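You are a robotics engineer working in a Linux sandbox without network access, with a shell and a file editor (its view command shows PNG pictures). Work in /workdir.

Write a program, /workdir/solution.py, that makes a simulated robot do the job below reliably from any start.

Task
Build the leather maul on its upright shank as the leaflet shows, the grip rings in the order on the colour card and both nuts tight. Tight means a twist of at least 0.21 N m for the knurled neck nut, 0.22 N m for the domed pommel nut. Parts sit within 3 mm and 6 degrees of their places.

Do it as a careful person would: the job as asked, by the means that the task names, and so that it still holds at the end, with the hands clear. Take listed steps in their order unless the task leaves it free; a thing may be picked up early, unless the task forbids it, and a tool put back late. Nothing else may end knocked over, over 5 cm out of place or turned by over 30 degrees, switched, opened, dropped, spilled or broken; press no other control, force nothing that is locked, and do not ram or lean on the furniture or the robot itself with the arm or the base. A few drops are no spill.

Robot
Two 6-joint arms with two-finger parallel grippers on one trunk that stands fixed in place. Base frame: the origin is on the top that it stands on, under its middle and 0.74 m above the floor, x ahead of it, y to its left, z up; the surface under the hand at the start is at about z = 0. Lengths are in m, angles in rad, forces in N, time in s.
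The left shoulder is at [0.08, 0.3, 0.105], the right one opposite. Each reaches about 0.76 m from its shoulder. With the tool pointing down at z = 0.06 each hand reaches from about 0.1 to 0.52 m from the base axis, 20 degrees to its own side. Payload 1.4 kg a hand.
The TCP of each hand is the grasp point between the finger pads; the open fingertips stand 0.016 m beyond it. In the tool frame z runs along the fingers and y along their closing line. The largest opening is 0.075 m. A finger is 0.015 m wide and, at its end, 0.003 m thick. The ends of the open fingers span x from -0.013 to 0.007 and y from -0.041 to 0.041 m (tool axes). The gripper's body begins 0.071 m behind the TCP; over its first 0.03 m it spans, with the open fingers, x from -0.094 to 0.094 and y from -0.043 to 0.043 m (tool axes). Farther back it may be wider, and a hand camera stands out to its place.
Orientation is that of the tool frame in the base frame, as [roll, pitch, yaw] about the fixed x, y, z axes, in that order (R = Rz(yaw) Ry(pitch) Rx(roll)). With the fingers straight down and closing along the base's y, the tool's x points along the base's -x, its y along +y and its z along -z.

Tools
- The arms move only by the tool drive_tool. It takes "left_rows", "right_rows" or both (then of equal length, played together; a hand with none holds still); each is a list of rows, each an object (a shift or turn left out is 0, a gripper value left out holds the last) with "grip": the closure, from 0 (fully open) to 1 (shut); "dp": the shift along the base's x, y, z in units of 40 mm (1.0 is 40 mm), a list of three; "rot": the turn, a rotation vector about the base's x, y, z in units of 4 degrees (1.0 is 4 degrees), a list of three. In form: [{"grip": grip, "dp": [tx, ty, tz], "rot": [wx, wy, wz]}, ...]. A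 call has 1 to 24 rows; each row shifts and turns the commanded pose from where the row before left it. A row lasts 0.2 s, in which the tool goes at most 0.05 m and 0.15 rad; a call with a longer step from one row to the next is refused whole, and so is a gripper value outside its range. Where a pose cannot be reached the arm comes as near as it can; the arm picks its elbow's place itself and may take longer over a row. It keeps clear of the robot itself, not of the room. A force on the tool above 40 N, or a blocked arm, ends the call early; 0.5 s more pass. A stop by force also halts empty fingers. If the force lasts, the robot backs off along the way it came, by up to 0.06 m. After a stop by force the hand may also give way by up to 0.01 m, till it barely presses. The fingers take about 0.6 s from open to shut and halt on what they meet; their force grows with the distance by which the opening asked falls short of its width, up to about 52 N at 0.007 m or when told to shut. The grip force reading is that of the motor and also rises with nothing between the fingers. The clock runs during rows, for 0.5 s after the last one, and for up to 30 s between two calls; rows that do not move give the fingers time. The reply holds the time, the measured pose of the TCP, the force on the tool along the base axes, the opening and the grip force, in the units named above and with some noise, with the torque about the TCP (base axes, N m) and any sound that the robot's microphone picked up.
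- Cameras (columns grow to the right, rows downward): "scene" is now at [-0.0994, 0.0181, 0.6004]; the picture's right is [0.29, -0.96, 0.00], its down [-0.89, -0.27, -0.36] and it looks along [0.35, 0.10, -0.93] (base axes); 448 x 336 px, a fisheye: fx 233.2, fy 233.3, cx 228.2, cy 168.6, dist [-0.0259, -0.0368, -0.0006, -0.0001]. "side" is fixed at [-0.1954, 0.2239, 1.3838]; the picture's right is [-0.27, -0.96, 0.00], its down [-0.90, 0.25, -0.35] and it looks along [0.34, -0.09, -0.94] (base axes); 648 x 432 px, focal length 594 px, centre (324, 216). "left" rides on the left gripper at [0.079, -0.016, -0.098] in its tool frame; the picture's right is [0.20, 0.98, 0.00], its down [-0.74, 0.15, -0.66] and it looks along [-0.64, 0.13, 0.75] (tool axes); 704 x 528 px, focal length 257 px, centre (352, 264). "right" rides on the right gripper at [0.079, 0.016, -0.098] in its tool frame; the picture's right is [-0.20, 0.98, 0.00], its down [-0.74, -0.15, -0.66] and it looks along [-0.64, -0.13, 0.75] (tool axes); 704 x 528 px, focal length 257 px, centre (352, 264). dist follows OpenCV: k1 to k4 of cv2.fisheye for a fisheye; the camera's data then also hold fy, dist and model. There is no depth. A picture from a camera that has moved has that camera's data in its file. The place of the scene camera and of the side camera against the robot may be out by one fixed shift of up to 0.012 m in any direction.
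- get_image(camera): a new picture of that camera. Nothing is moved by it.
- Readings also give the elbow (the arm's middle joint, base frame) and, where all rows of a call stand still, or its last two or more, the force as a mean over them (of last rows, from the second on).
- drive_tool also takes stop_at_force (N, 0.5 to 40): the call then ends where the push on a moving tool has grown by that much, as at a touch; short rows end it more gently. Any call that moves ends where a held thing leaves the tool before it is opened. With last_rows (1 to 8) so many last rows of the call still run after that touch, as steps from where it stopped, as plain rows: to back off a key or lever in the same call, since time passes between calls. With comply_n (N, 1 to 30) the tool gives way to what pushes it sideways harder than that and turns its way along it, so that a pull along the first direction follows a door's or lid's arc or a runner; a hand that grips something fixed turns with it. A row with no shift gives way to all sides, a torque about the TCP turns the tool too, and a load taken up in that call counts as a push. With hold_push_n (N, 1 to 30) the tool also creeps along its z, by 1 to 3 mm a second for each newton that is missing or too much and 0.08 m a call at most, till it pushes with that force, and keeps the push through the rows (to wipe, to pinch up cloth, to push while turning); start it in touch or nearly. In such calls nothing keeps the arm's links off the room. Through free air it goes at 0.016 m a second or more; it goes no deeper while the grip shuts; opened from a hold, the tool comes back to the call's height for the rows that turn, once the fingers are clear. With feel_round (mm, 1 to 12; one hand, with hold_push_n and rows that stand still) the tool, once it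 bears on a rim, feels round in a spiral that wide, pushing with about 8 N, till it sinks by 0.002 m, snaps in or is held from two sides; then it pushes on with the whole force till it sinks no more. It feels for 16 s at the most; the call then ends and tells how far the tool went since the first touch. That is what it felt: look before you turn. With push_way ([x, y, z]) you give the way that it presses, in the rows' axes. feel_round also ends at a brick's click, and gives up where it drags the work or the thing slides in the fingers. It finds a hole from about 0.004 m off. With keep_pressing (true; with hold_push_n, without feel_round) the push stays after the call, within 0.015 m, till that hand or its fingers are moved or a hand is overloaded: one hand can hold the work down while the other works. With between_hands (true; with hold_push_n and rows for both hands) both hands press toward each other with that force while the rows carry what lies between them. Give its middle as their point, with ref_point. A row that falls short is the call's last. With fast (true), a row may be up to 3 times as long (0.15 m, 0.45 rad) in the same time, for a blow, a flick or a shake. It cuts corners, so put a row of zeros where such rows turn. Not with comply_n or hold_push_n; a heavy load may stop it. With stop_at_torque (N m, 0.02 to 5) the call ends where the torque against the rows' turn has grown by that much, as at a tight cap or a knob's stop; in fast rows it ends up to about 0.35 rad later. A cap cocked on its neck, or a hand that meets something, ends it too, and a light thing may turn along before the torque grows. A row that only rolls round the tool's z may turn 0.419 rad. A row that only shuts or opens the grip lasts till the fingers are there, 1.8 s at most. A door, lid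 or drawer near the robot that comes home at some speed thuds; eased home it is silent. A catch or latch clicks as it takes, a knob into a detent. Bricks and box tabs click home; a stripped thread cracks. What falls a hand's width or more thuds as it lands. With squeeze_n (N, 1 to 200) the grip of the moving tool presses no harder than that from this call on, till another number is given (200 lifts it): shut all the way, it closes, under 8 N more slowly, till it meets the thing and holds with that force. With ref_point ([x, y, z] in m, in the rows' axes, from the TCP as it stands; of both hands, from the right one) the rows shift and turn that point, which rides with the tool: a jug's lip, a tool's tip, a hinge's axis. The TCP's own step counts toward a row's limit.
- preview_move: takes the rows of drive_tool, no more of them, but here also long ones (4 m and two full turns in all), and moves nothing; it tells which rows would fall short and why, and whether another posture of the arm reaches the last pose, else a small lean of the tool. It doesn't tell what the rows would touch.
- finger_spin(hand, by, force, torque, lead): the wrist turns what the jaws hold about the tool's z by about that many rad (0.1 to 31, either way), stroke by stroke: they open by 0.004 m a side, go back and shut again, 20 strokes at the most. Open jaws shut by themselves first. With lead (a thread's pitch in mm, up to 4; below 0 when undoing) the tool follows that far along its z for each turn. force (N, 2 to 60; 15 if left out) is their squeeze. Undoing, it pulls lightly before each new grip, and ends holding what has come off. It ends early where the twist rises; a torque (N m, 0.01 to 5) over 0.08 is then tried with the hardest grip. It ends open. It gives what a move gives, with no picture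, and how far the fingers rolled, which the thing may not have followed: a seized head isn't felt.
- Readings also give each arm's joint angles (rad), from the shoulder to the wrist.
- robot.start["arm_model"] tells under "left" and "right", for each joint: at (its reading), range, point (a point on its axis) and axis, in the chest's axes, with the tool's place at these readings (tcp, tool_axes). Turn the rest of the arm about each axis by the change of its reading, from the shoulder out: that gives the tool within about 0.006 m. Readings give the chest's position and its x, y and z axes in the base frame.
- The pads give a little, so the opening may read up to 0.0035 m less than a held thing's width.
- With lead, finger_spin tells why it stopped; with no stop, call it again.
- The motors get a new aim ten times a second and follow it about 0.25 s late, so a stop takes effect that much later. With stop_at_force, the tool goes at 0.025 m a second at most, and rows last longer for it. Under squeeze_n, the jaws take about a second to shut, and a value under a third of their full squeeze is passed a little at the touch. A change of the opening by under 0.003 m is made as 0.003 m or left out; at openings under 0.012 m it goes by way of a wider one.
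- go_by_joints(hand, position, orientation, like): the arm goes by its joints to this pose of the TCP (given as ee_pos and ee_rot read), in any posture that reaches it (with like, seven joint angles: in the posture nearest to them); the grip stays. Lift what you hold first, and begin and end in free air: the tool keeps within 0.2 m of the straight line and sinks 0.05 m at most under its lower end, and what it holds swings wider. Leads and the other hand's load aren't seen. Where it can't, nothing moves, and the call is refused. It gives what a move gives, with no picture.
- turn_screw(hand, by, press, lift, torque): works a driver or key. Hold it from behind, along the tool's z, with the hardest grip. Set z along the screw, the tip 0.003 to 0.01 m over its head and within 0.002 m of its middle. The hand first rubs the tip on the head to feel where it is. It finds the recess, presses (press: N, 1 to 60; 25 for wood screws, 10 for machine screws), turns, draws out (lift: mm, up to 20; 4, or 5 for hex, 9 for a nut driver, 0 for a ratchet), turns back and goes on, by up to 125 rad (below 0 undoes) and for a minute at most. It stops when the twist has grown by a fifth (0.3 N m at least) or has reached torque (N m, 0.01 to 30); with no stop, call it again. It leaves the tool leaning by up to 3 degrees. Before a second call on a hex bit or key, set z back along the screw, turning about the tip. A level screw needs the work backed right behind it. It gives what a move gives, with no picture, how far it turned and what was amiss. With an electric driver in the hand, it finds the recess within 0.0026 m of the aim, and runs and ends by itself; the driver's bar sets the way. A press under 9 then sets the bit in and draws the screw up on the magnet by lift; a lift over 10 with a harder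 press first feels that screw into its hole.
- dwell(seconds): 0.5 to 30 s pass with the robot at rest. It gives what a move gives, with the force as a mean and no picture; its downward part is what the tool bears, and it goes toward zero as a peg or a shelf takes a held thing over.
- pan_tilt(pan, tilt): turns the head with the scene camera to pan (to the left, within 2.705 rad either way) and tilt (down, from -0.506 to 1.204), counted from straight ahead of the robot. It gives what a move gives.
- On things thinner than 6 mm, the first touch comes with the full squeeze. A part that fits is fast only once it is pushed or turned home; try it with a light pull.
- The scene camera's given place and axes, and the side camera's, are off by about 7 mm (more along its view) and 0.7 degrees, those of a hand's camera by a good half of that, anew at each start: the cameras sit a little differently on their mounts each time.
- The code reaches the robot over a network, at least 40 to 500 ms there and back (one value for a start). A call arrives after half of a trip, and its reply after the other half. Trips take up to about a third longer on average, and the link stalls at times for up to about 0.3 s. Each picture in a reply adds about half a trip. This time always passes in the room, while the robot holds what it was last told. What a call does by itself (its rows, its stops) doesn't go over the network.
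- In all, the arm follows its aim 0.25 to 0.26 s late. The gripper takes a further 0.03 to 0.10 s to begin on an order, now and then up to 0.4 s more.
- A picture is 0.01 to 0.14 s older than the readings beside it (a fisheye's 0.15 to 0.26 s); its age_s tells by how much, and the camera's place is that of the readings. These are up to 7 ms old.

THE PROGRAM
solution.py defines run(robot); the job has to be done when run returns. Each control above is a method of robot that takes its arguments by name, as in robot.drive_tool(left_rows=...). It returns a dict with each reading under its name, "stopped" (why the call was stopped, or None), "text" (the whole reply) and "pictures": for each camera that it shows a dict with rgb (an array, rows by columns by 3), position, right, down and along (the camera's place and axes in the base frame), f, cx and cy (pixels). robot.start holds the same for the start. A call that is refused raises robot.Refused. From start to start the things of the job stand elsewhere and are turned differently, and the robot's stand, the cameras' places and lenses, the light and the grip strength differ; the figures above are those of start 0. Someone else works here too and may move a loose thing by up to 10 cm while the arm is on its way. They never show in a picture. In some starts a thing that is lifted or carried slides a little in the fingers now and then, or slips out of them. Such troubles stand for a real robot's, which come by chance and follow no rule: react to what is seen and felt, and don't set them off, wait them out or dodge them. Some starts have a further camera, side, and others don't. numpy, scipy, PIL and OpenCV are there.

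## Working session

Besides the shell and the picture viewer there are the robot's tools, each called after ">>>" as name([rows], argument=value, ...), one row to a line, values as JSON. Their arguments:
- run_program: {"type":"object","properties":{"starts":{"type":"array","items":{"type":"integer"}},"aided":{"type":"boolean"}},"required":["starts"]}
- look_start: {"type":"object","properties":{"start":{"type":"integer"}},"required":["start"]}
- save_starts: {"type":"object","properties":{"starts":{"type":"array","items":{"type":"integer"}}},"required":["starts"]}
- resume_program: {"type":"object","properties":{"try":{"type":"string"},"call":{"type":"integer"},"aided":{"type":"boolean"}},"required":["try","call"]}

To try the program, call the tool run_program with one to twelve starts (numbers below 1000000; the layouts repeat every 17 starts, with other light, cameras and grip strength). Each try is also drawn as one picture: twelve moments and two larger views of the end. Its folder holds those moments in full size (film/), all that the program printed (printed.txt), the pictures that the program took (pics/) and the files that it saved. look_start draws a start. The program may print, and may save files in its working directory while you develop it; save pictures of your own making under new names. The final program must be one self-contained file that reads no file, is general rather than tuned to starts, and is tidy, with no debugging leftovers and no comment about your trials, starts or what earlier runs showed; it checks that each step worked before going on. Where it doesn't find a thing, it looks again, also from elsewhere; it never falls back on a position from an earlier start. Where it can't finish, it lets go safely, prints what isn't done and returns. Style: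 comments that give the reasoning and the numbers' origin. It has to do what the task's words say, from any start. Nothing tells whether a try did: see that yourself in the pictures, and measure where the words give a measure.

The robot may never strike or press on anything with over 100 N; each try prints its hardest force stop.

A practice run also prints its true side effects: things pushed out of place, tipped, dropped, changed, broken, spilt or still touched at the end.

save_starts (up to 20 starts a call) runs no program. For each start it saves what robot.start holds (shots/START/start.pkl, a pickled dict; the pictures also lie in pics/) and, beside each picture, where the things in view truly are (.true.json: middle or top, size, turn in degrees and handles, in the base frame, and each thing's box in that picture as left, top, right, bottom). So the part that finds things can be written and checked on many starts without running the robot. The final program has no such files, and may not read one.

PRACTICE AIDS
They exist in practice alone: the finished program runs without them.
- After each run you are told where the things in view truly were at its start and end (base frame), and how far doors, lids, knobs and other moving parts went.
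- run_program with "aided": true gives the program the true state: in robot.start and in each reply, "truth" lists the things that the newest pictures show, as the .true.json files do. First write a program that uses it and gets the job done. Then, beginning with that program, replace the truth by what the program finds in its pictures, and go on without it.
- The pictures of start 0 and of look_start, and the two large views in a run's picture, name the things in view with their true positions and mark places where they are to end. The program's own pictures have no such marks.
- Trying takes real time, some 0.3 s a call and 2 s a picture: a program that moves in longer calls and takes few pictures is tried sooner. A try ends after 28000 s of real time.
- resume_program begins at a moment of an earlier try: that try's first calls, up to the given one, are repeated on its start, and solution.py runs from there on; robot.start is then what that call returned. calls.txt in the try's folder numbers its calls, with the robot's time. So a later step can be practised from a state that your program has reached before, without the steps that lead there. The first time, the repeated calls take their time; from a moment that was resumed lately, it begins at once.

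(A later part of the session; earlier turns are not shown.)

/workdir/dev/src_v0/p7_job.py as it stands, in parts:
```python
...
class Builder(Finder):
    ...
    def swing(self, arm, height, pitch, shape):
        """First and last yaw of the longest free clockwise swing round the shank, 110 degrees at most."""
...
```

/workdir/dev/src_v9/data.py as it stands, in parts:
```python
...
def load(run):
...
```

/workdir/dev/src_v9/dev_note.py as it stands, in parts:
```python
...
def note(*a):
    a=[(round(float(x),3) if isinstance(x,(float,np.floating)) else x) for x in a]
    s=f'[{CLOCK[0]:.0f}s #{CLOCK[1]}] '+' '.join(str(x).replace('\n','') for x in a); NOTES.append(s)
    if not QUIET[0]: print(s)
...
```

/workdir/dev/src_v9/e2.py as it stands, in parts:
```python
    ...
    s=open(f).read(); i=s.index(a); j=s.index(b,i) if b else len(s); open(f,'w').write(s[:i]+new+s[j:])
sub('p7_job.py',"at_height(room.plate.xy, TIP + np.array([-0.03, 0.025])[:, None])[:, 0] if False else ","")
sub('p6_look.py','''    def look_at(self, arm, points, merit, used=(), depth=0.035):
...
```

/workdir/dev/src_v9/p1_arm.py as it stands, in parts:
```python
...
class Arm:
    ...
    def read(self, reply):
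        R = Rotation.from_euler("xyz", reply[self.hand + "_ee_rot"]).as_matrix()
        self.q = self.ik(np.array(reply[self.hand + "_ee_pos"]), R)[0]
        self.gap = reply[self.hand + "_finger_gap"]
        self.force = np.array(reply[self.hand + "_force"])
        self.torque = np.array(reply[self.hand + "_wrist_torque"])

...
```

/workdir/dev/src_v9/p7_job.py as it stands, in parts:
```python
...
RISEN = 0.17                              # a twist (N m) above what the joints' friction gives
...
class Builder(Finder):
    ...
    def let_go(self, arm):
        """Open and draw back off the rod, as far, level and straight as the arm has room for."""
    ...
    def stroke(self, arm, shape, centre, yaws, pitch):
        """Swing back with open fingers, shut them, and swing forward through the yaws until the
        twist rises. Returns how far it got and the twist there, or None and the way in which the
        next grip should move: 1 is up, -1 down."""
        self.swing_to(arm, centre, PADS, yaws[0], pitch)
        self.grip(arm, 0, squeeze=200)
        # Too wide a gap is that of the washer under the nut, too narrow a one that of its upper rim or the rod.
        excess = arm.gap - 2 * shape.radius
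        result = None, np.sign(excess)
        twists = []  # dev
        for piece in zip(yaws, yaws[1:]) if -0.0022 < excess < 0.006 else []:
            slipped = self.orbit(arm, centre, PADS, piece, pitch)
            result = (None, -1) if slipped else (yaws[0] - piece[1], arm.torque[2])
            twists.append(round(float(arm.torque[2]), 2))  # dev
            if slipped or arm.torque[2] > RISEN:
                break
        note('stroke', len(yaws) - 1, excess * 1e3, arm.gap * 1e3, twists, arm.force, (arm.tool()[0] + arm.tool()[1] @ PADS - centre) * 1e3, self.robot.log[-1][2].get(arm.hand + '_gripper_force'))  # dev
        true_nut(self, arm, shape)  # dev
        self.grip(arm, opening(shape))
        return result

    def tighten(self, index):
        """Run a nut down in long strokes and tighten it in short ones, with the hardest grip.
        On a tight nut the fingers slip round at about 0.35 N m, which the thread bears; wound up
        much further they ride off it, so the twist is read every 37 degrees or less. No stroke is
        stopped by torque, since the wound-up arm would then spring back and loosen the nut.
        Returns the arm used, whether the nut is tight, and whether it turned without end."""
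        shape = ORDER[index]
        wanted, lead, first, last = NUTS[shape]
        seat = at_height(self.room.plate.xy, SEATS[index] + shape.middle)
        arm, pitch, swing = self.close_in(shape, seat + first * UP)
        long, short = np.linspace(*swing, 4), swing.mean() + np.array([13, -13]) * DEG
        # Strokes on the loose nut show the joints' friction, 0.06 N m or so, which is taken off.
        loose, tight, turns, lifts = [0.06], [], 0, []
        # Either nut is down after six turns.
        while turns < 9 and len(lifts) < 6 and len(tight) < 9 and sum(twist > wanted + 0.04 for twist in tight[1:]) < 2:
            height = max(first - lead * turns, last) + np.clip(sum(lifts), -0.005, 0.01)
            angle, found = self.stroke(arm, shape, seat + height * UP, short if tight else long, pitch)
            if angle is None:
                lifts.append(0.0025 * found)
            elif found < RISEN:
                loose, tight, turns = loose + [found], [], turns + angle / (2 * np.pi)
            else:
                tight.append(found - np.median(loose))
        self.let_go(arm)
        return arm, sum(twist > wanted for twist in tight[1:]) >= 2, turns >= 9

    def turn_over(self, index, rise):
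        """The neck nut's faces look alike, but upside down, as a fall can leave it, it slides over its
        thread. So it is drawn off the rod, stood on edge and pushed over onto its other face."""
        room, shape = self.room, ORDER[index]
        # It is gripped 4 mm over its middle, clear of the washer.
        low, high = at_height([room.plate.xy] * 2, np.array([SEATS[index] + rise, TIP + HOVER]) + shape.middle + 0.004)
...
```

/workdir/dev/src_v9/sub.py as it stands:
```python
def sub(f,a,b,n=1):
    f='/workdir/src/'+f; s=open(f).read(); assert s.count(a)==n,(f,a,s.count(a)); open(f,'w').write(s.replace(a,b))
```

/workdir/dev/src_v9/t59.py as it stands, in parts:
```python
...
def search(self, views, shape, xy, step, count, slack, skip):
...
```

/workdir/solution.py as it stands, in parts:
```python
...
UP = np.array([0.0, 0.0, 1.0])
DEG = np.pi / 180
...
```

```bash
cd /workdir/src; grep -n "close in\|stroke\|TROUBLE\|rise\|true nut\|nut " ../runs/058_start256/notes.txt | sed -n 1,170p | cut -c1-190 | awk 'NR>3' | grep -v "rise" | head -150
```

```text
64:[230s #127] plan 2 neck nut [ 0.24 -0.37] 0.927 right
65:[241s #133] take neck nut right -48 30 off [-0.33 -0.72 -0.35] map [-0.04 -0.15]
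80:[289s #158] close in left 55.0 [   1.25 -108.75]
81:[314s #170] stroke 3 -0.9 31.7 [0.07, 0.06, 0.05] [-1.  -1.5 -2.4] [ 2.32  2.19 -2.18] 51.9
82:[314s #170]    TRUE nut [(0.105, 100.0, 1), (0.11, -91.0, 1)]
83:[329s #178] stroke 3 -0.9 31.7 [0.02, 0.03, 0.03] [-0.5 -1.6 -2.2] [ 1.14  0.11 -1.32] 52.4
84:[329s #178]    TRUE nut [(0.105, -10.0, 0), (0.11, -91.0, 0)]
85:[342s #185] stroke 3 -0.9 31.7 [0.01, 0.04, 0.05] [ 1.6 -2.1 -0.3] [ 0.54 -0.55 -0.19] 52.2
86:[342s #185]    TRUE nut [(0.104, -121.0, 1), (0.11, -91.0, 1)]
87:[356s #192] stroke 3 -0.9 31.7 [0.05, 0.07, 0.06] [ 0.3 -0.5  0.7] [ 0.35 -0.56 -0.34] 51.7
88:[356s #192]    TRUE nut [(0.104, 129.0, 1), (0.11, -91.0, 1)]
89:[370s #199] stroke 3 -0.6 32.0 [0.02, 0.0, 0.02] [-0.4 -0.8 -1.7] [ 1.16  0.28 -0.99] 51.7
90:[370s #199]    TRUE nut [(0.103, 18.0, 1), (0.11, -91.0, 1)]
91:[383s #206] stroke 3 -0.9 31.7 [0.05, 0.04, 0.07] [ 0.5 -1.6 -1. ] [ 0.88  0.26 -1.  ] 51.5
92:[383s #206]    TRUE nut [(0.102, -93.0, 1), (0.11, -91.0, 1)]
93:[396s #212] stroke 3 -0.6 32.0 [0.02, 0.05, 0.06] [-0.1 -0.7 -0.1] [ 0.76  0.82 -0.43] 51.1
94:[396s #212]    TRUE nut [(0.102, 157.0, 1), (0.11, -91.0, 1)]
95:[410s #219] stroke 3 -0.6 32.0 [0.0, 0.07, 0.02] [ 0.3 -0.4 -1.3] [ 0.84 -0.28 -0.77] 51.9
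96:[410s #219]    TRUE nut [(0.101, 46.0, 1), (0.11, -91.0, 1)]
97:[423s #226] stroke 3 -0.6 32.0 [0.05, 0.06, 0.05] [-1.1 -1.1 -1.6] [ 0.88  0.51 -0.46] 51.8
98:[423s #226]    TRUE nut [(0.101, -64.0, 1), (0.11, -91.0, 1)]
99:[437s #233] stroke 3 -0.9 31.7 [-0.01, 0.0, 0.06] [-0.8 -1.5 -1.3] [ 1.52  0.04 -0.77] 52.2
100:[437s #233]    TRUE nut [(0.1, -173.0, 0), (0.11, -91.0, 0)]
101:[450s #240] stroke 3 -0.6 32.0 [0.03, 0.03, 0.03] [-0.9 -1.6 -0.8] [ 1.04  0.38 -0.61] 51.8
102:[450s #240]    TRUE nut [(0.1, 77.0, 1), (0.11, -91.0, 1)]
103:[462s #246] stroke 3 -0.9 31.7 [0.08, 0.05, 0.04] [-0.1  1.1 -0.5] [0.16 0.05 0.2 ] 51.5
104:[462s #246]    TRUE nut [(0.099, -33.0, 1), (0.11, -91.0, 1)]
105:[476s #253] stroke 3 -0.9 31.7 [0.07, 0.06, 0.06] [-0.6 -1.6 -0.7] [ 1.08  0.01 -0.64] 51.8
106:[476s #253]    TRUE nut [(0.099, -143.0, 1), (0.11, -91.0, 1)]
107:[489s #260] stroke 3 -0.6 31.7 [0.04, 0.05, 0.06] [ 0.2 -1.1  0.1] [ 0.21 -0.94  0.17] 52.1
108:[489s #260]    TRUE nut [(0.098, 107.0, 1), (0.11, -91.0, 1)]
109:[503s #267] stroke 3 -0.9 31.7 [0.05, 0.0, 0.03] [-0.8  0.  -0.4] [ 0.84 -0.13 -0.81] 52.4
110:[503s #267]    TRUE nut [(0.098, -4.0, 1), (0.11, -91.0, 0)]
111:[516s #274] stroke 3 -0.6 32.0 [0.02, 0.07, 0.08] [-0.6 -1.1 -1. ] [ 1.03  0.51 -0.76] 52.2
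112:[516s #274]    TRUE nut [(0.097, -115.0, 1), (0.11, -91.0, 1)]
113:[530s #281] stroke 3 -0.9 31.7 [0.01, 0.04, 0.07] [-0.9 -0.8 -1. ] [0.4  0.2  0.19] 52.0
114:[530s #281]    TRUE nut [(0.097, 135.0, 1), (0.11, -91.0, 1)]
115:[544s #288] stroke 3 -0.6 32.0 [0.02, 0.06, 0.06] [ 1.3 -1.9 -1.2] [ 0.31  0.32 -0.35] 51.6
116:[544s #288]    TRUE nut [(0.096, 24.0, 1), (0.11, -91.0, 1)]
117:[556s #294] stroke 3 -0.9 31.7 [0.02, 0.12, 0.02] [ 0.6 -1.4  0. ] [ 0.88 -0.05  0.09] 52.2
118:[556s #294]    TRUE nut [(0.096, -85.0, 1), (0.11, -91.0, 1)]
119:[570s #301] stroke 3 -0.6 31.3 [0.01, 0.11, 0.21] [ 0.8 -1.1 -0.9] [ 1.63  2.48 -0.67] 52.5
120:[570s #301]    TRUE nut [(0.095, -169.0, 0), (0.11, -91.0, 0)]
121:[578s #306] stroke 1 -0.9 31.3 [0.25] [-1.4 -0.5 -1. ] [ 0.98 -0.06  0.02] 51.6
122:[578s #306]    TRUE nut [(0.095, -169.0, 0), (0.11, -92.0, 0)]
123:[584s #310] stroke 1 -0.9 31.3 [0.26] [-0.7 -1.7 -0.7] [ 0.62  1.45 -0.74] 51.9
124:[584s #310]    TRUE nut [(0.095, -169.0, 0), (0.11, -92.0, 0)]
125:[590s #314] stroke 1 -0.9 31.7 [0.23] [-2.5 -0.5 -0.8] [ 1.34 -0.74 -0.21] 51.6
126:[590s #314]    TRUE nut [(0.095, -170.0, 0), (0.11, -92.0, 0)]
127:[598s #319] stroke 1 -0.9 31.7 [0.24] [-1.2 -0.9  0.2] [ 0.89 -0.33  0.13] 50.8
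128:[598s #319]    TRUE nut [(0.095, -170.0, 0), (0.11, -92.0, 0)]
129:[604s #323] stroke 1 -0.9 31.3 [0.23] [-1.9 -0.6  0.3] [ 0.24  1.73 -0.15] 52.3
130:[604s #323]    TRUE nut [(0.095, -170.0, 0), (0.11, -91.0, 0)]
131:[610s #327] stroke 1 -0.9 31.7 [0.24] [-1.7 -1.4  0.1] [ 0.91  0.4  -0.55] 52.4
132:[610s #327]    TRUE nut [(0.095, -170.0, 0), (0.11, -92.0, 0)]
133:[617s #331] stroke 1 -0.9 31.7 [0.22] [-1.4 -0.3 -0.7] [1.16 0.23 0.13] 51.9
134:[617s #331]    TRUE nut [(0.095, -170.0, 0), (0.11, -92.0, 0)]
135:[624s #336] stroke 1 -0.9 31.7 [0.28] [-2.6 -0.5  0. ] [ 1.14  0.04 -0.26] 52.0
136:[624s #336]    TRUE nut [(0.095, -170.0, 0), (0.11, -92.0, 0)]
139:[628s #340] TROUBLE the neck nut does not get tight
142:[635s #343] close in right 55.0 [110.81   0.81]
143:[652s #351] stroke 3 -1.3 31.7 [0.33] [ 2.  -0.8  0.8] [ 0.45  0.45 -0.1 ] 51.6
144:[652s #351]    TRUE nut [(0.095, -171.0, 0), (0.11, -91.0, 0)]
145:[657s #355] stroke 1 -1.3 31.7 [0.21] [ 1.3 -1.   0.1] [-1.04 -0.96 -0.87] 51.8
146:[657s #355]    TRUE nut [(0.095, -171.0, 0), (0.11, -91.0, 0)]
147:[665s #360] stroke 1 -1.3 31.7 [0.26] [ 1.8 -0.3  0.3] [0.38 0.06 0.2 ] 51.7
148:[665s #360]    TRUE nut [(0.095, -171.0, 0), (0.11, -91.0, 0)]
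149:[672s #365] stroke 1 -0.9 31.7 [0.26] [ 1.6 -0.4  1.7] [ 0.03 -0.31 -0.18] 51.7
150:[672s #365]    TRUE nut [(0.095, -171.0, 0), (0.11, -91.0, 0)]
151:[678s #369] stroke 1 -1.3 31.7 [0.24] [ 1.3 -0.5  0.1] [0.96 0.64 1.3 ] 51.8
152:[678s #369]    TRUE nut [(0.095, -171.0, 0), (0.11, -91.0, 0)]
153:[685s #374] stroke 1 -1.3 31.7 [0.21] [ 1.1 -0.8  0.2] [-0.13 -0.01 -0.  ] 51.6
154:[685s #374]    TRUE nut [(0.095, -171.0, 0), (0.11, -91.0, 0)]
155:[691s #378] stroke 1 -1.3 31.7 [0.22] [ 0.7  0.  -0.2] [-0.23  0.06 -0.21] 52.0
156:[691s #378]    TRUE nut [(0.095, -172.0, 1), (0.11, -91.0, 1)]
157:[697s #382] stroke 1 -1.3 31.7 [0.24] [ 0.2 -2.   0. ] [-1.02 -0.65 -1.  ] 52.6
158:[697s #382]    TRUE nut [(0.095, -172.0, 0), (0.11, -91.0, 0)]
159:[703s #386] stroke 1 -1.3 31.7 [0.2] [ 0.2 -1.   0.6] [0.41 0.75 1.52] 51.9
160:[703s #386]    TRUE nut [(0.095, -172.0, 1), (0.11, -91.0, 1)]
163:[707s #390] TROUBLE the neck nut does not get tight
166:[714s #393] close in left 55.0 [   1.25 -108.75]
167:[730s #401] stroke 3 -0.9 32.0 [0.38] [ 1.2 -4.1 -0.4] [ 1.52 -1.33  0.08] 52.2
168:[730s #401]    TRUE nut [(0.095, -172.0, 0), (0.11, -91.0, 0)]
169:[738s #407] stroke 1 -0.9 31.7 [0.23] [-0.5 -0.4 -2. ] [ 0.62  1.07 -0.45] 50.3
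170:[738s #407]    TRUE nut [(0.095, -172.0, 0), (0.11, -91.0, 0)]
171:[744s #411] stroke 1 -0.9 31.7 [0.14] [-0.7 -0.8  0.7] [ 0.86 -0.1   0.4 ] 52.1
172:[744s #411]    TRUE nut [(0.095, -172.0, 0), (0.11, -91.0, 0)]
173:[753s #416] stroke 3 -0.9 32.0 [0.35] [-0.6 -2.8  0. ] [ 1.37 -1.47  0.19] 51.9
174:[753s #416]    TRUE nut [(0.095, -173.0, 0), (0.11, -92.0, 0)]
175:[762s #423] stroke 1 -0.9 31.7 [0.14] [-0.3 -1.7  0.4] [ 0.98 -0.57  1.22] 52.6
176:[762s #423]    TRUE nut [(0.095, -173.0, 0), (0.11, -91.0, 0)]
177:[771s #428] stroke 3 -0.9 32.0 [0.4] [-0.8 -2.7 -0.4] [ 2.02 -1.82  1.08] 52.1
178:[771s #428]    TRUE nut [(0.095, -173.0, 0), (0.11, -92.0, 0)]
179:[777s #433] stroke 1 -0.6 31.7 [0.17] [-0.7 -1.6  0.4] [0.83 0.49 0.41] 52.6
180:[777s #433]    TRUE nut [(0.095, -173.0, 0), (0.11, -91.0, 0)]
181:[784s #438] stroke 1 -0.6 31.7 [0.2] [-0.6 -1.   0.4] [ 0.56 -0.15  0.09] 50.2
182:[784s #438]    TRUE nut [(0.095, -173.0, 0), (0.11, -92.0, 0)]
183:[791s #442] stroke 1 -0.9 31.7 [0.17] [-1.   0.1  0.6] [ 0.69  0.41 -0.01] 50.2
184:[791s #442]    TRUE nut [(0.095, -173.0, 0), (0.11, -91.0, 0)]
185:[797s #446] stroke 1 -0.9 31.7 [0.12] [-1.7  1.  -0.5] [ 0.16  1.19 -0.71] 52.0
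186:[797s #446]    TRUE nut [(0.095, -173.0, 0), (0.11, -91.0, 0)]
187:[804s #450] stroke 3 -0.9 31.7 [0.36] [ 0.2 -2.8 -0.7] [ 2.08 -1.88  1.14] 51.4
188:[804s #450]    TRUE nut [(0.095, -174.0, 0), (0.11, -92.0, 0)]
189:[810s #454] stroke 1 -0.9 31.7 [0.16] [-1.   0.5 -0.4] [-0.38  1.67 -0.07] 50.3
190:[810s #454]    TRUE nut [(0.095, -174.0, 0), (0.11, -91.0, 0)]
191:[817s #458] stroke 3 -0.9 32.0 [0.39] [-0.2 -2.2  0.5] [ 0.91 -0.96 -0.3 ] 52.3
192:[817s #458]    TRUE nut [(0.095, -174.0, 0), (0.11, -92.0, 0)]
193:[822s #462] stroke 1 -0.6 31.7 [0.18] [-1.   0.8 -0.8] [ 0.11  2.6  -0.89] 52.0
194:[822s #462]    TRUE nut [(0.095, -174.0, 0), (0.11, -91.0, 0)]
195:[829s #467] stroke 1 -0.6 31.7 [0.21] [-0.2 -1.1 -0.1] [ 0.48 -0.03  0.31] 52.4
196:[829s #467]    TRUE nut [(0.095, -174.0, 0), (0.11, -92.0, 0)]
197:[835s #471] stroke 1 -0.6 31.7 [0.25] [-1.3 -0.9  0.1] [ 1.05 -0.2   0.91] 52.6
198:[835s #471]    TRUE nut [(0.095, -174.0, 0), (0.11, -92.0, 0)]
199:[842s #476] stroke 1 -0.6 31.7 [0.29] [-1.4 -0.5  0.1] [ 1.39 -0.93  0.1 ] 51.7
200:[842s #476]    TRUE nut [(0.095, -174.0, 0), (0.11, -92.0, 0)]
201:[849s #481] stroke 1 -0.6 31.7 [0.29] [-2.6 -0.4  0.2] [1.08 0.57 0.75] 51.7
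202:[849s #481]    TRUE nut [(0.095, -174.0, 0), (0.11, -92.0, 0)]
203:[856s #486] stroke 1 -0.6 31.7 [0.28] [-0.1 -1.5  0.1] [ 1.09 -0.26  0.43] 52.4
204:[856s #486]    TRUE nut [(0.095, -174.0, 0), (0.11, -92.0, 0)]
205:[862s #490] stroke 1 -0.6 31.7 [0.27] [-1.9 -0.5  0. ] [ 0.32  1.09 -0.35] 50.2
206:[862s #490]    TRUE nut [(0.095, -174.0, 0), (0.11, -92.0, 0)]
207:[868s #494] stroke 1 -0.6 31.7 [0.29] [-1.1 -0.8  0. ] [ 0.73  0.9  -0.56] 50.4
208:[868s #494]    TRUE nut [(0.095, -174.0, 0), (0.11, -92.0, 0)]
211:[873s #498] TROUBLE the neck nut does not get tight
214:[880s #501] close in right 55.0 [110.81   0.81]
215:[895s #508] stroke 3 -0.9 31.7 [0.33] [2.9 0.7 0.8] [1.33 1.89 0.88] 52.2
216:[895s #508]    TRUE nut [(0.095, -175.0, 0), (0.11, -92.0, 0)]
217:[901s #512] stroke 1 -0.9 31.7 [0.18] [ 0.8 -1.   1. ] [-0.35 -0.84 -1.17] 51.7
218:[901s #512]    TRUE nut [(0.095, -175.0, 0), (0.11, -91.0, 0)]
219:[908s #517] stroke 1 -0.9 31.7 [0.25] [ 2.8 -1.   1. ] [0.6  0.4  0.81] 52.1
220:[908s #517]    TRUE nut [(0.095, -175.0, 0), (0.11, -91.0, 0)]
221:[915s #522] stroke 1 -0.9 31.7 [0.21] [ 1.4 -0.1 -0.6] [-0.86 -1.02 -0.81] 51.8
222:[915s #522]    TRUE nut [(0.095, -175.0, 0), (0.11, -91.0, 0)]
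223:[922s #527] stroke 1 -0.9 31.7 [0.23] [ 0.4 -0.5  0.5] [-0.5  -0.8   0.42] 51.7
224:[922s #527]    TRUE nut [(0.095, -175.0, 0), (0.11, -91.0, 0)]
225:[929s #532] stroke 1 -0.9 31.7 [0.22] [ 1.  -1.8 -0.8] [-0.13 -0.33  0.7 ] 51.9
226:[929s #532]    TRUE nut [(0.095, -175.0, 0), (0.11, -91.0, 0)]
227:[934s #536] stroke 1 -0.9 31.7 [0.23] [ 0.9 -1.6  0.7] [-0.14 -0.21 -0.91] 52.1
228:[934s #536]    TRUE nut [(0.095, -175.0, 0), (0.11, -92.0, 0)]
229:[941s #540] stroke 1 -0.9 31.7 [0.24] [ 1.5 -2.2 -0.5] [ 0.   -0.17  0.31] 52.3
230:[941s #540]    TRUE nut [(0.095, -175.0, 0), (0.11, -91.0, 0)]
231:[948s #545] stroke 1 -0.9 31.7 [0.26] [ 1.5 -0.7  0.3] [-0.06 -0.01  0.18] 52.0
232:[948s #545]    TRUE nut [(0.095, -175.0, 0), (0.11, -91.0, 0)]
235:[952s #549] TROUBLE the neck nut does not get tight
238:[959s #552] close in left 55.0 [   1.25 -108.75]
239:[974s #559] stroke 3 -0.6 31.7 [0.42] [ 0.1 -2.7 -0.6] [ 1.8  -1.6   0.27] 50.9
240:[974s #559]    TRUE nut [(0.095, -176.0, 0), (0.11, -92.0, 0)]
241:[980s #563] stroke 1 -0.6 31.7 [0.3] [-3.4  0.8  0. ] [ 0.35  1.51 -0.04] 50.5
242:[980s #563]    TRUE nut [(0.095, -176.0, 0), (0.11, -92.0, 0)]
243:[987s #568] stroke 1 -0.6 31.7 [0.28] [ 0.1 -1.5 -0.7] [1.03 0.2  0.21] 52.3
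```

```bash
cd /workdir/src; cat > t67.py <<'E'
import re,os,sys,ast,numpy as np
for run in sorted(os.listdir('../runs')):
    if not run.startswith(tuple(sys.argv[1:])) or not os.path.exists(f'../runs/{run}/notes.txt'): continue
    L=open(f'../runs/{run}/notes.txt').read().splitlines()
    out=[];cur=None
    for i,l in enumerate(L):
        if 'close in' in l: cur=dict(h=l.split()[4][0]+l.split()[5][:2],loose=[],t=[]); out.append(cur)
        m=re.search(r'\] stroke (\d) \S+ \S+ (\[.*?\])',l)
        if m:
            tw=ast.literal_eval(m.group(2)); y=re.search(r'TRUE nut \[\((\S+), (\S+),',L[i+1])
            if tw and (tw[-1]>0.17 or cur['t']): cur['t'].append(f"{'L' if m.group(1)=='3' else ''}{tw[-1]:.2f}({float(y.group(2)):.0f})" if y else f'{tw[-1]}')
            else: cur['loose']+=tw[-1:]
    print(run[9:],' | '.join(f"{c['h']} f{np.median(c['loose'] or [9]):.2f} "+' '.join(c['t']) for c in out if c['t']))
E
python3 t67.py 055 056 | cut -c1-220
```

```text
231 l55 f0.04 L0.37(121) 0.64(121) 0.52(120) | l55 f0.03 L0.19(-118) 0.42(-130) 0.59(-145)
232 l55 f0.04 L0.40(10) 0.38(10) 0.39(10) | l55 f0.05 L0.19(-11) 0.38(-26) 0.58(-42)
233 l55 f0.04 L0.47(-45) 0.41(-45) 0.39(-45) | l55 f0.02 L0.21(-18) 0.52(-40) 0.55(-43)
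234 r55 f0.05 L0.40(-142) 0.37(-143) 0.33(-143) | r55 f0.04 L0.63(0) 0.41(-1) 0.48(-1)
235 l55 f0.03 L0.28(-95) 0.28(-95) 0.30(-95) 0.27(-96) 0.35(-96) | l55 f0.02 L0.54(162) 0.25(160) 0.48(159) 0.30(159)
236 l55 f0.06 L0.19(-46) 0.07(-70) L0.06(180) L0.12(69) L0.04(-41) L0.06(-151) L0.03(99) L0.04(-11) L0.00(-122) L0.40(178) 0.28(176) 0.30(176) 0.26(176) 0.33(176) 0.31(176) 0.27(175) 0.28(175) 0.28(175) | l55 f0.03 L0.64
237 l55 f0.03 L0.41(-51) 0.39(-51) 0.36(-52) | r55 f0.03 L0.28(86) 0.34(74) 0.36(71)
238 l55 f0.05 L0.37(-41) 0.47(-41) 0.42(-42) | l50 f0.04 L0.66(-162) 0.41(-163) 0.37(-163)
239 l55 f0.03 L0.28(-171) 0.26(-171) 0.19(-171) 0.24(-171) 0.29(-172) 0.24(-172) 0.27(-172) 0.23(-172) 0.29(-172) | l55 f0.05 L0.18(-94) 0.44(-113) 0.63(-116)
240 l55 f0.05 L0.41(-41) 0.44(-42) 0.62(-42) | l55 f0.04 L0.55(-30) 0.36(-33) 0.36(-34)
241 l55 f0.05 L0.45(-104) 0.44(-105) 0.45(-105) | l55 f0.04 L0.22(51) 0.52(31) 0.67(25)
242 l55 f0.03 L0.31(107) 0.31(107) 0.34(106) | l55 f0.04 L0.20(-35) 0.46(-59) 0.34(-60)
243 l55 f0.04 L0.24(-29) 0.22(-29) 0.23(-29) 0.28(-30) 0.23(-30) 0.19(-30) 0.27(-30) 0.26(-30) 0.29(-31) | l55 f0.03 L0.45(176) 0.40(169) 0.41(169)
244 l55 f0.04 L0.36(-137) 0.38(-138) 0.46(-138) | l55 f0.03 L0.28(-177) 0.52(162) 0.64(159)
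245 l55 f0.04 L0.41(-105) 0.48(-106) 0.42(-106) | l55 f0.02 L0.27(-61) 0.36(-82) 0.46(-87)
246 r55 f0.04 L0.19(-66) 0.47(-85) 0.53(-85) | r55 f0.05 L0.22(98) 0.36(82) 0.63(75)
247 l55 f0.03 L0.29(139) 0.38(138) 0.34(137) | l55 f0.03 L0.46(-23) 0.46(-24) 0.52(-25)
248 l55 f0.05 L0.31(129) 0.36(128) 0.36(128) | l55 f0.04 L0.53(-133) 0.24(-135) 0.24(-136) 0.27(-136) 0.32(-137) 0.22(-137) 0.34(-137)
249 l55 f0.03 L0.27(69) 0.44(62) 0.33(62) | l55 f0.03 L0.18(-16) 0.39(-37) 0.55(-42)
250 l55 f0.05 L0.18(-20) 0.02(-44) L0.04(-154) L0.11(96) L0.03(-14) L0.08(-124) L0.06(126) L0.08(16) L0.05(-94) L0.09(155) L0.03(46) L0.42(-57) 0.48(-59) 0.48(-59) | l55 f0.03 L0.25(-96) 0.63(-115) 0.44(-118)
251 r55 f0.04 L0.41(-145) 0.43(-145) 0.43(-146) | r55 f0.04 L0.40(25) 0.54(3) 0.54(0)
252 l55 f0.05 L0.53(-94) 0.34(-94) 0.36(-94) | l55 f0.05 L0.18(163) 0.54(141) 0.36(132)
253 l55 f0.04 L0.22(-167) 0.50(-176) 0.51(175) | l55 f0.05 L0.21(-139) 0.50(-159) 0.39(-168)
254 r55 f0.05 L0.24(-49) 0.42(-49) 0.36(-50) | r55 f0.02 L0.31(85) 0.21(76) 0.28(75) 0.30(74) 0.31(74)
```

```bash
cd /workdir/src; cat > fix18.py <<'E'
from sub import sub
sub('p7_job.py','''        long, short = np.linspace(*swing, 4), swing.mean() + np.array([13, -13]) * DEG
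        # Strokes on the loose nut show the joints' friction, 0.06 N m or so, which is taken off.
        loose, tight, turns, lifts = [0.06], [], 0, []
        # Either nut is down after six turns.
        while turns < 9 and len(lifts) < 6 and len(tight) < 9 and sum(twist > wanted + 0.04 for twist in tight[1:]) < 2:
            height = max(first - lead * turns, last) + np.clip(sum(lifts), -0.005, 0.01)
            angle, found = self.stroke(arm, shape, seat + height * UP, short if tight else long, pitch)
            if angle is None:
                lifts.append(0.0025 * found)
            elif found < RISEN:
                loose, tight, turns = loose + [found], [], turns + angle / (2 * np.pi)
            else:
                tight.append(found - np.median(loose))
        self.let_go(arm)
''','''        # Strokes on the loose nut show the joints' friction, 0.06 N m or so, which is taken off.
        # The readings scatter by 0.04, so twice that is added to what is aimed for.
        loose, tight, turns, lifts, firm, half = [0.06], [], 0, [], wanted + 0.08, 13 * DEG
        # Either nut is down after six turns.
        while turns < 9 and len(lifts) < 6 and len(tight) < 9 and sum(twist > firm for twist in tight[1:]) < 2:
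            height = max(first - lead * turns, last) + np.clip(sum(lifts), -0.005, 0.01)
            yaws = (swing.mean() + np.array([half, -half])).clip(*swing[::-1]) if tight else np.linspace(*swing, 4)
            angle, found = self.stroke(arm, shape, seat + height * UP, yaws, pitch)
            if angle is None:
                lifts.append(0.0025 * found)
                continue
            # A softer arm has to be wound up further for the same twist.
            if tight and found - np.median(loose) < firm:
                half = min(half + 4 * DEG, 25 * DEG)
            if found < RISEN:
                loose, tight, turns = loose + [found], [], turns + angle / (2 * np.pi)
            else:
                tight.append(found - np.median(loose))
        self.let_go(arm)
''')
sub('p7_job.py','''        On a tight nut the fingers slip round at about 0.35 N m, which the thread bears; wound up
        much further they ride off it, so the twist is read every 37 degrees or less. No stroke is
        stopped by torque, since the wound-up arm would then spring back and loosen the nut.
''','''        On a tight nut the fingers slip round at 0.35 to 0.6 N m, which the thread bears; wound up
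        much further they ride off it, so the twist is read every 50 degrees or less. No stroke is
        stopped by torque, since the wound-up arm would then spring back and loosen the nut.
''')
sub('p7_job.py',"note('stroke', len(yaws) - 1, excess","note('stroke', len(yaws) - 1 if len(yaws) > 2 else round((yaws[0] - yaws[1]) / DEG), excess")
sub('t67.py',"stroke (\\d) ","stroke (\\d+) ")
sub('t67.py',"{'L' if m.group(1)=='3' else ''}","{'L' if m.group(1)=='3' else m.group(1)+':'}")
E
python3 fix18.py; cat build.py | head -60; grep -n "stop_after" -B2 -A6 dev_note.py | head -40
```

```text
"""python3 build.py [dev]: concatenate the sections into solution.py"""
import sys,glob,os
os.chdir('/workdir/src'); dev=len(sys.argv)>1
out=open('p0_head.txt').read() if os.path.exists('p0_head.txt') else ''
for f in sorted(glob.glob('p[1-9]_*.py')):
    L=[l for l in open(f).read().split('\n') if not l.endswith('# build') and (dev or not l.endswith('# dev'))]
    out+='\n'.join(L).rstrip('\n')+'\n'
if dev:
    out=out.replace('from dev_note import','import sys; sys.path.insert(0,"/workdir/src")\nfrom dev_note import',1)+'\nimport dev_note\nrun=dev_note.logged(run,globals())\n'
    out=out.replace('print(f"Trying again','note("TROUBLE",trouble); print(f"Trying again').replace('print(f"Stopped','note("STOPPED",trouble); print(f"Stopped')
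else:
    while '\n\n\n\n' in out: out=out.replace('\n\n\n\n','\n\n\n')
open('/workdir/solution.py','w').write(out); compile(out,'s','exec'); print(len(out.split('\n')),'lines')
64-    def persistent_load(s,k): return G[k]
65-def checkpoint(b,tag=''):
66:    if os.path.exists('/workdir/src/stop_after') and b.done>int(open('/workdir/src/stop_after').read()): raise KeyError('stop')
67-    poses=[a.poses for a in b.room.arms]
68-    for a in b.room.arms: a.poses=None
69-    with open(f'ck_{CLOCK[1]}.pkl','wb') as f: P(f).dump(b)
70-    for a,p in zip(b.room.arms,poses): a.poses=p
71-    note('checkpoint',tag)
72-def restore(path,g,robot=None):
```

```bash
cd /workdir/runs; python3 - <<'E'
a=[l.split() for l in open('057_start263/calls.txt')]
import json,glob,os
P={}
for f in glob.glob('057_start263/pics/*.json'):
    if 'true' in f: continue
    k,c=os.path.basename(f)[:-5].split('_')[:2]; P[int(k)]=(c,json.load(open(f)))
print(len(P), list(P[sorted(P)[5]][1]))
print(' '.join(f"{k}{P[k][0][0]}" for k in sorted(P)))
print(' '.join(f"{x[0]}" for x in a if x[3]!='drive_tool' and x[3]!='get_image'))
E
grep -n "plan\|relay" 058_start263/notes.txt | cut -c1-120; ls 057_start263/film
```

```text
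101 ['position', 'right', 'down', 'along', 'f', 'cx', 'cy', 'age_s']
0r 11s 14l 17l 22l 25l 27l 30l 32l 37r 40r 44r 48r 52r 58r 62r 66l 71s 73r 77r 86s 88r 92r 96l 101r 104r 113s 115r 119r 123l 126r 129r 132l 137r 142r 148s 151s 154s 157l 162r 166r 170l 175r 177r 180l 186r 199r 200l 225r 230r 247r 248l 263r 268r 286r 287l 473r 477r 488r 489l 505r 511r 525r 526l 540r 546r 561r 562l 577r 583r 596r 597l 612r 619r 634r 635l 649r 653r 668r 669l 681r 685r 703r 704l 714r 718r 734r 735l 744r 749r 765r 766l 775r 779r 793r 794l 803r 807r 819r 820l 995r
7 8 52 53 65 66 88 89 117 118 120 121 123 124
25:[114s #50] plan 0 head [0.34 0.13] 0.979 right
44:[196s #99] plan 1 wide washer [ 0.08 -0.1 ] 0.789 right
63:[250s #131] plan 2 neck nut [ 0.45 -0.2 ] 0.77 right
128:[606s #330] plan 3 ring [ 0.27 -0.32] 0.779 right
147:[658s #364] plan 4 ring [ 0.34 -0.29] 0.768 right
166:[704s #396] plan 5 ring [ 0.29 -0.01] 0.772 right
185:[762s #429] plan 6 ring [ 0.22 -0.16] 0.768 right
204:[823s #464] plan 7 ring [ 0.46 -0.11] 0.762 right
223:[881s #497] plan 8 ring [ 0.11 -0.47] 0.597 right
248:[947s #531] plan 9 ring [ 0.4  -0.52] 0.762 right
267:[993s #562] plan 10 ring [ 0.2  -0.07] 0.764 right
286:[1044s #591] plan 11 ring [ 0.54 -0.13] 0.767 right
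305:[1108s #626] plan 12 small washer [ 0.31 -0.52] 0.766 right
324:[1159s #653] plan 13 pommel nut [ 0.39 -0.38] 0.499 right
00_0s.png
01_47s.png
02_102s.png
03_189s.png
04_278s.png
05_396s.png
06_581s.png
07_721s.png
08_891s.png
09_1158s.png
10_1427s.png
11_1753s.png
```

```bash
cd /workdir/src; cat p2_room.py; cat dev_note.py | sed -n 1,64p; cat resume.py
```

```text
from p1_arm import *  # build


# ---------------------------------------------------------------------------- the things

class Shape:
    """A turned part, given by the radius of the bore in its top face and by its outline as
    (radius, height) pairs, all in mm."""

    def __init__(self, name, bore, *outline):
        self.name, self.bore = name, bore / 1000
        self.profile = np.array(outline) / 1000
        self.radius, self.height = self.profile.max(0)
        self.middle = self.height / 2
        # Fingertips go almost down to the table, but take the tall head above its middle.
        self.hold = 0.003 if self.height < 0.03 else 0.04
        self.bulk = np.hypot(self.radius, self.height / 2)
        angle = np.linspace(0, 2 * np.pi, 48, endpoint=False)
        self.points = np.array([[r * np.cos(a), r * np.sin(a), z - self.middle]
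                                for r, z in self.profile for a in angle])


# Sizes of the kit, measured in calibrated pictures.
HEAD = Shape("head", 6.2, (25, 0), (28, 3), (28, 57), (25, 60))
WIDE_WASHER = Shape("wide washer", 6, (22, 0), (23, 1), (23, 7), (22, 8))
NECK_NUT = Shape("neck nut", 5.6, (15.5, 0), (16.3, 1), (16.3, 13), (15.5, 14))
RING = Shape("ring", 4.2, (15, 0), (16, 1), (16, 9), (15, 10))
SMALL_WASHER = Shape("small washer", 4.2, (15, 0), (16, 1), (16, 7), (15, 8))
POMMEL = Shape("pommel nut", 0, (14, 0), (17, 4), (18, 10), (17, 15), (14, 19), (7, 22))
# On its side the head has to be pinched at the height of its axis.
LYING_HEAD = Shape("head", 6.2, *HEAD.profile * 1000)
LYING_HEAD.hold = 0.022
# The leaflet's order, from the bottom up.
ORDER = [HEAD, WIDE_WASHER, NECK_NUT] + [RING] * 9 + [SMALL_WASHER, POMMEL]
PLATE = np.array([0.09, 0.12, 0.008])    # the board under the socket
SOCKET_TOP = 0.020
SEATS = SOCKET_TOP + np.cumsum([0] + [shape.height for shape in ORDER])
TIP = 0.211                              # height of the shank's upper end
ROD = 0.004                              # radius of its upper half
LEAN = 30 * DEG                          # card and leaflet lean back by this
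ARMS_APART = 0.04                        # the robot itself keeps its arms this far apart


class Box:
    """An upright box. `size` is along its heading, across it, and up."""

    def __init__(self, xy, yaw, size):
        self.xy, self.yaw, self.size = np.array(xy, float), yaw, np.array(size)

    def local(self, points):
        return (points - at_height(self.xy, 0)) @ turn(2, self.yaw)

    def distance(self, points):
        return norm(np.maximum(abs(self.local(points)) - self.size * [0.5, 0.5, 1], 0))


class Sign(Box):
    """Card or leaflet: a sheet that leans back over its foot and faces against its heading."""

    def distance(self, points):
        x, _, z = np.moveaxis(self.local(points), -1, 0)
        return np.maximum(super().distance(points), z * np.sin(LEAN) - (x + self.size[0] / 2) * np.cos(LEAN))

    def face(self, right, up):
        """Points of the sheet, counted from the middle of its lower edge."""
        local = np.stack(np.broadcast_arrays(up * np.sin(LEAN) - self.size[0] / 2, -right, up * np.cos(LEAN)), -1)
        return at_height(self.xy, 0) + local @ turn(2, self.yaw).T


CARD_SIZE = (0.100, 0.200, 0.135)
LEAFLET_SIZE = (0.193, 0.420, 0.265)
# The card's nine colour stripes, from number 1 at the head end: 0.064 wide, 0.01 high.
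STRIPES = 0.0305 + 0.01137 * np.arange(9)
STRIPE_MIDDLE = 0.004


class Room:
    """What is known to stand on the table, and how far points are from it."""

    def __init__(self, start):
        self.arms = [Arm(start, hand) for hand in ("left", "right")]
        self.things = []
        self.card = self.leaflet = self.plate = None
        self.base_plates = [Box(arm.foot[:2], 0, (0.072, 0.2, 0.006)) for arm in self.arms]
        self.guarded = [Box(arm.foot[:2], 0, (0.075, 0.215, 0.06)) for arm in self.arms]
        self.built = SOCKET_TOP           # how high the shank is filled
        self.jostled = False              # whether it may have been left leaning
        # Until the survey is done, the head's camera and each arm can be 25 mm out.
        self.doubt = 0.04

    def other(self, arm):
        return self.arms[arm is self.arms[0]]

    def posts(self, skip=None):
        """Upright cylinders as x, y, radius, top."""
        posts = [(-0.02, 0, 0.06, 0.25), (-0.07, 0, 0.06, 0.7)]      # the head's mast leans back
        posts += [(*thing.xy, thing.shape.radius, thing.shape.height) for thing in self.things if thing is not skip]
        if self.plate and skip is not self.plate:
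            # The socket, then head, grip and rod with the 2 to 3 mm that they can lean.
            steps = (0.033, SOCKET_TOP), (0.03, min(self.built, SEATS[2])), (0.019, self.built), (ROD + 0.003, TIP)
            posts += [(*self.plate.xy, *step) for step in steps]
        return np.array(posts)

    def distance(self, points, skip=None):
        """Distance to all but the table top and the arms."""
        under = self.plate if skip in self.things and self.floor(skip.xy, skip.shape) else None
        return np.minimum(cylinder_distance(points, self.posts(skip)), self.box_distance(points, under))

    def box_distance(self, points, skip=None):
        boxes = (self.card, self.leaflet, self.plate, *self.base_plates)
        return np.min([box.distance(points) for box in boxes if box not in (None, skip)], 0)

    def floor(self, xy, shape):
        """How much the plate raises a part at xy: 5 mm if it leans on the edge, 8 mm if on top."""
        return 0.006 * (self.plate.distance(at_height(xy, 0)) < shape.radius - 0.005)

    def arm_distance(self, points, arm):
        centres, radii = arm.balls()
        nearest = (cdist(points.reshape(-1, 3), centres) - radii).min(1).reshape(points.shape[:-1])
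        return np.minimum(nearest, base_distance(points, arm.true_foot()))

    def guard_distance(self, arm, q, gap):
        """For each ball of the hand, the distance to where the robot refuses to take it: near the
        feet, the shoulder and the upper arm. It goes by its readings; the sizes are from preview_move."""
        centres = arm.balls(q, gap, 0 * arm.errors)[0]
        hand, upper_arm = centres[..., :-len(LINK_RADII), :], centres[..., -5:, :]
        shoulder = arm.foot + turn(2, q[..., :1]) @ [0.033, 0, 0.105]
        return np.min([norm(hand - shoulder) - 0.042, norm(hand[..., None, :] - upper_arm[..., None, :, :]).min(-1) - 0.032,
                       *(box.distance(hand) for box in self.guarded), base_distance(hand, arm.foot)], 0)

    def clearance(self, arm, q, gap=None, touching=None, alone=False):
        """Free space around the arm at postures q. With `touching`, fingers and load may meet
        that thing and the table; with `alone`, all of the other arm but its base is taken to be away."""
        centres, radii = arm.balls(q, gap)
        hand = len(radii) - len(LINK_RADII)
        free = np.minimum(self.distance(centres) - self.doubt, centres[..., 2])
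        if touching:
            working = list(range(2 * len(FINGER_BALLS))) + [hand - 1] * bool(arm.load)
            free[..., working] = self.distance(centres[..., working, :], touching)
        other = self.other(arm)
        apart = base_distance(centres, other.true_foot()) if alone else self.arm_distance(centres, other)
        free = np.minimum(free, apart - ARMS_APART)
        free[..., :hand] = np.minimum(free[..., :hand], self.guard_distance(arm, q, gap))
        return np.minimum((free - radii).min(-1), arm.outreach(q))

    def in_sight(self, arm, q, points, stop_short=0.035):
        """Whether the camera of the arm at posture q has a free line to each point."""
        samples = sight_lines(arm.camera(q)[0], points, stop_short)
        free = np.minimum(self.distance(samples), self.arm_distance(samples, self.other(arm)))
        return np.minimum(free, base_distance(samples, arm.true_foot())).min(0) > 0


def sight_lines(eye, points, stop_short):
    rays = points - eye
    return eye + np.linspace(0.02, norm(rays) - stop_short, 40)[..., None] * unit(rays)


def cylinder_distance(points, posts):
    flat = points.reshape(-1, 3)
    beside = np.maximum(cdist(flat[:, :2], posts[:, :2]) - posts[:, 2], 0)
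    above = np.maximum(flat[:, 2:] - posts[:, 3], 0)
    return np.sqrt((beside * beside + above * above).min(1)).reshape(points.shape[:-1])


def base_distance(points, foot):
    return cylinder_distance(points, np.array([[*foot[:2], 0.055, 0.155]]))
import numpy as np
np.set_printoptions(precision=2,suppress=True,linewidth=190)
CLOCK=[0,0]; NOTES=[]; QUIET=[False]
def note(*a):
    a=[(round(float(x),3) if isinstance(x,(float,np.floating)) else x) for x in a]
    s=f'[{CLOCK[0]:.0f}s #{CLOCK[1]}] '+' '.join(str(x).replace('\n','') for x in a); NOTES.append(s)
    if not QUIET[0]: print(s)
import pickle,cv2
TRUTH=[None]; DUMPS=[]; LAST={}
def _pack(view):
    return dict(p=view.p,R=view.R,f=view.f,centre=view.centre,hand=view.arm.hand,q=view.q,pic=LAST.get('n'),truth=TRUTH[0],clock=tuple(CLOCK))
def dump(view,arm,room,rod,part,rise):
    p,R=arm.tool(view.q if view.arm is arm else None)
    DUMPS.append(dict(_pack(view),kind='align',worker=arm.hand,tool=(p,R),gap=arm.gap,shape=arm.load.shape.name,load=(arm.load.centre.copy(),arm.load.axes.copy()),xy=room.plate.xy.copy(),built=room.built,rod=rod,part=part,rise=rise))
def dump_seat(view,room,index,shift):
    DUMPS.append(dict(_pack(view),kind='seat',xy=room.plate.xy.copy(),index=index,shift=shift))
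def true_state(b,arm):
    if not LAST.get('aided'): return
    T=b.robot.get_image(camera=arm.hand).get('truth') or []
    sh=[t for t in T if 'shank' in t['name']]; hi=[t for t in T if t['centre'][2]>.21]
    if sh and hi:
        p,R=arm.tool(); h=np.cross(R[:,1],[0,0,1]); d=np.array(hi[0]['centre'])-[*sh[0]['centre'][:2],.211+arm.load.shape.middle]
        note('   TRUE along,side,up',np.array([d@h,d@R[:,1],d[2]])*1e3,'tilt',hi[0]['tilt'],'model up',((p+R@arm.load.centre)[2]-.211-arm.load.shape.middle)*1e3)
def true_nut(b,arm,shape):
    T=[t for t in b.robot.log[-1][2].get('truth') or [] if shape.name.split()[0] in t['name'] or 'shank' in t['name']]
    if T: note('   TRUE nut',[(t['centre'][2],t['yaw'],t['tilt']) for t in T])
DROP=[]
class Log:
    def __init__(s,robot):
        s.r=robot; s.start=robot.start; s.Refused=robot.Refused; s.log=[('start',{},s.strip(robot.start))]; LAST['aided']='truth' in robot.start; LAST['n']=0
    def strip(s,r):
        r=dict(r); r['pictures']={c:{k:v for k,v in p.items() if k!='rgb'} for c,p in r.get('pictures',{}).items()}; return r
    def __getattr__(s,n):
        f=getattr(s.r,n)
        def g(**kw):
            if n=='drive_tool' and DROP and DROP[0] is not None:
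                key=DROP[1]+'_rows'; rows=kw.get(key) or []; moving=[x for x in rows if 'dp' in x]
                if moving and DROP[0]<len(moving):
                    k=DROP[0]; DROP[0]=None
                    note('INJECT row',k,'of',len(moving))
                    g(**{key:(moving[:k]+[dict(x,grip=DROP[2]) for x in moving[k:k+3]])[-24:]}); r=g(**{key:[{'grip':1}]})
                    note('INJECTED at',np.array(r[DROP[1]+'_ee_pos']))
                    return dict(r,stopped='injected: the held thing left the tool')
                DROP[0]-=len(moving)
            r=f(**kw); s.log.append((n,kw,s.strip(r))); CLOCK[0]=r.get('clock',CLOCK[0]); CLOCK[1]+=1
            if r.get('pictures'): LAST['n']+=1; TRUTH[0]=r.get('truth')
            ex=[l for l in r.get('text','').split('\n') if l and not l.startswith(('stops so far','clock','left_','right_','chest','head pan')) and 'joints allow' not in l]
            if ex and n!='get_image': note('   !',n,' '.join(ex)[:300])
            return r
        return g
import copyreg,os
G={}
class P(pickle.Pickler):
    def persistent_id(s,o):
        if isinstance(o,Log): return 'robot'
        if type(o).__name__=='Shape':
            return [k for k,v in G.items() if v is o][0]
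        if isinstance(o,type) and G.get(o.__name__) is o and o.__name__!='Rotation': return o.__name__
    def reducer_override(s,o):
        if not isinstance(o,type) and G.get(type(o).__name__) is type(o): return (blank,(type(o),),o.__dict__)
        return NotImplemented
def blank(c): return object.__new__(c)
class U(pickle.Unpickler):
    def persistent_load(s,k): return G[k]
import pickle
b=Builder(robot); b.prepare(); room=b.room; L,Rr=room.arms; out=[]
for xy,z,yaw,pitch in (((.2,.1),.12,-80,50),((.2,.14),.14,-10,40),((.2,.12),.10,-120,10)):
    b.park(Rr); b.go(L,L.solve(at_height(np.array(xy),z),aim(yaw*DEG,pitch*DEG))[0]); used=[]
    p,R=L.tool(); pts=p+np.array([[-.09,.05,-.06],[-.09,-.05,-.06],[0,0,-.05]])@R.T
    for want in (R[:,0],R[:,1],-R[:,1],-R[:,2]):
        merit=lambda ray: np.exp(-((norm(ray)-.2)/.12)**2)*np.exp(5*(unit(ray)@want))*(unit(ray)@want>.6)
        if b.look_at(Rr,pts,merit,used,.13):
            used.append(Rr.q); pic=b.picture(Rr); v=room.view(pic,Rr)
            out.append(dict(rgb=pic['rgb'],p=v.p,R=v.R,f=v.f,c=v.centre,q=L.q,errors=L.errors,gap=L.gap))
pickle.dump(out,open('wrist.pkl','wb')); checkpoint(b,'end'); print(len(out))
```

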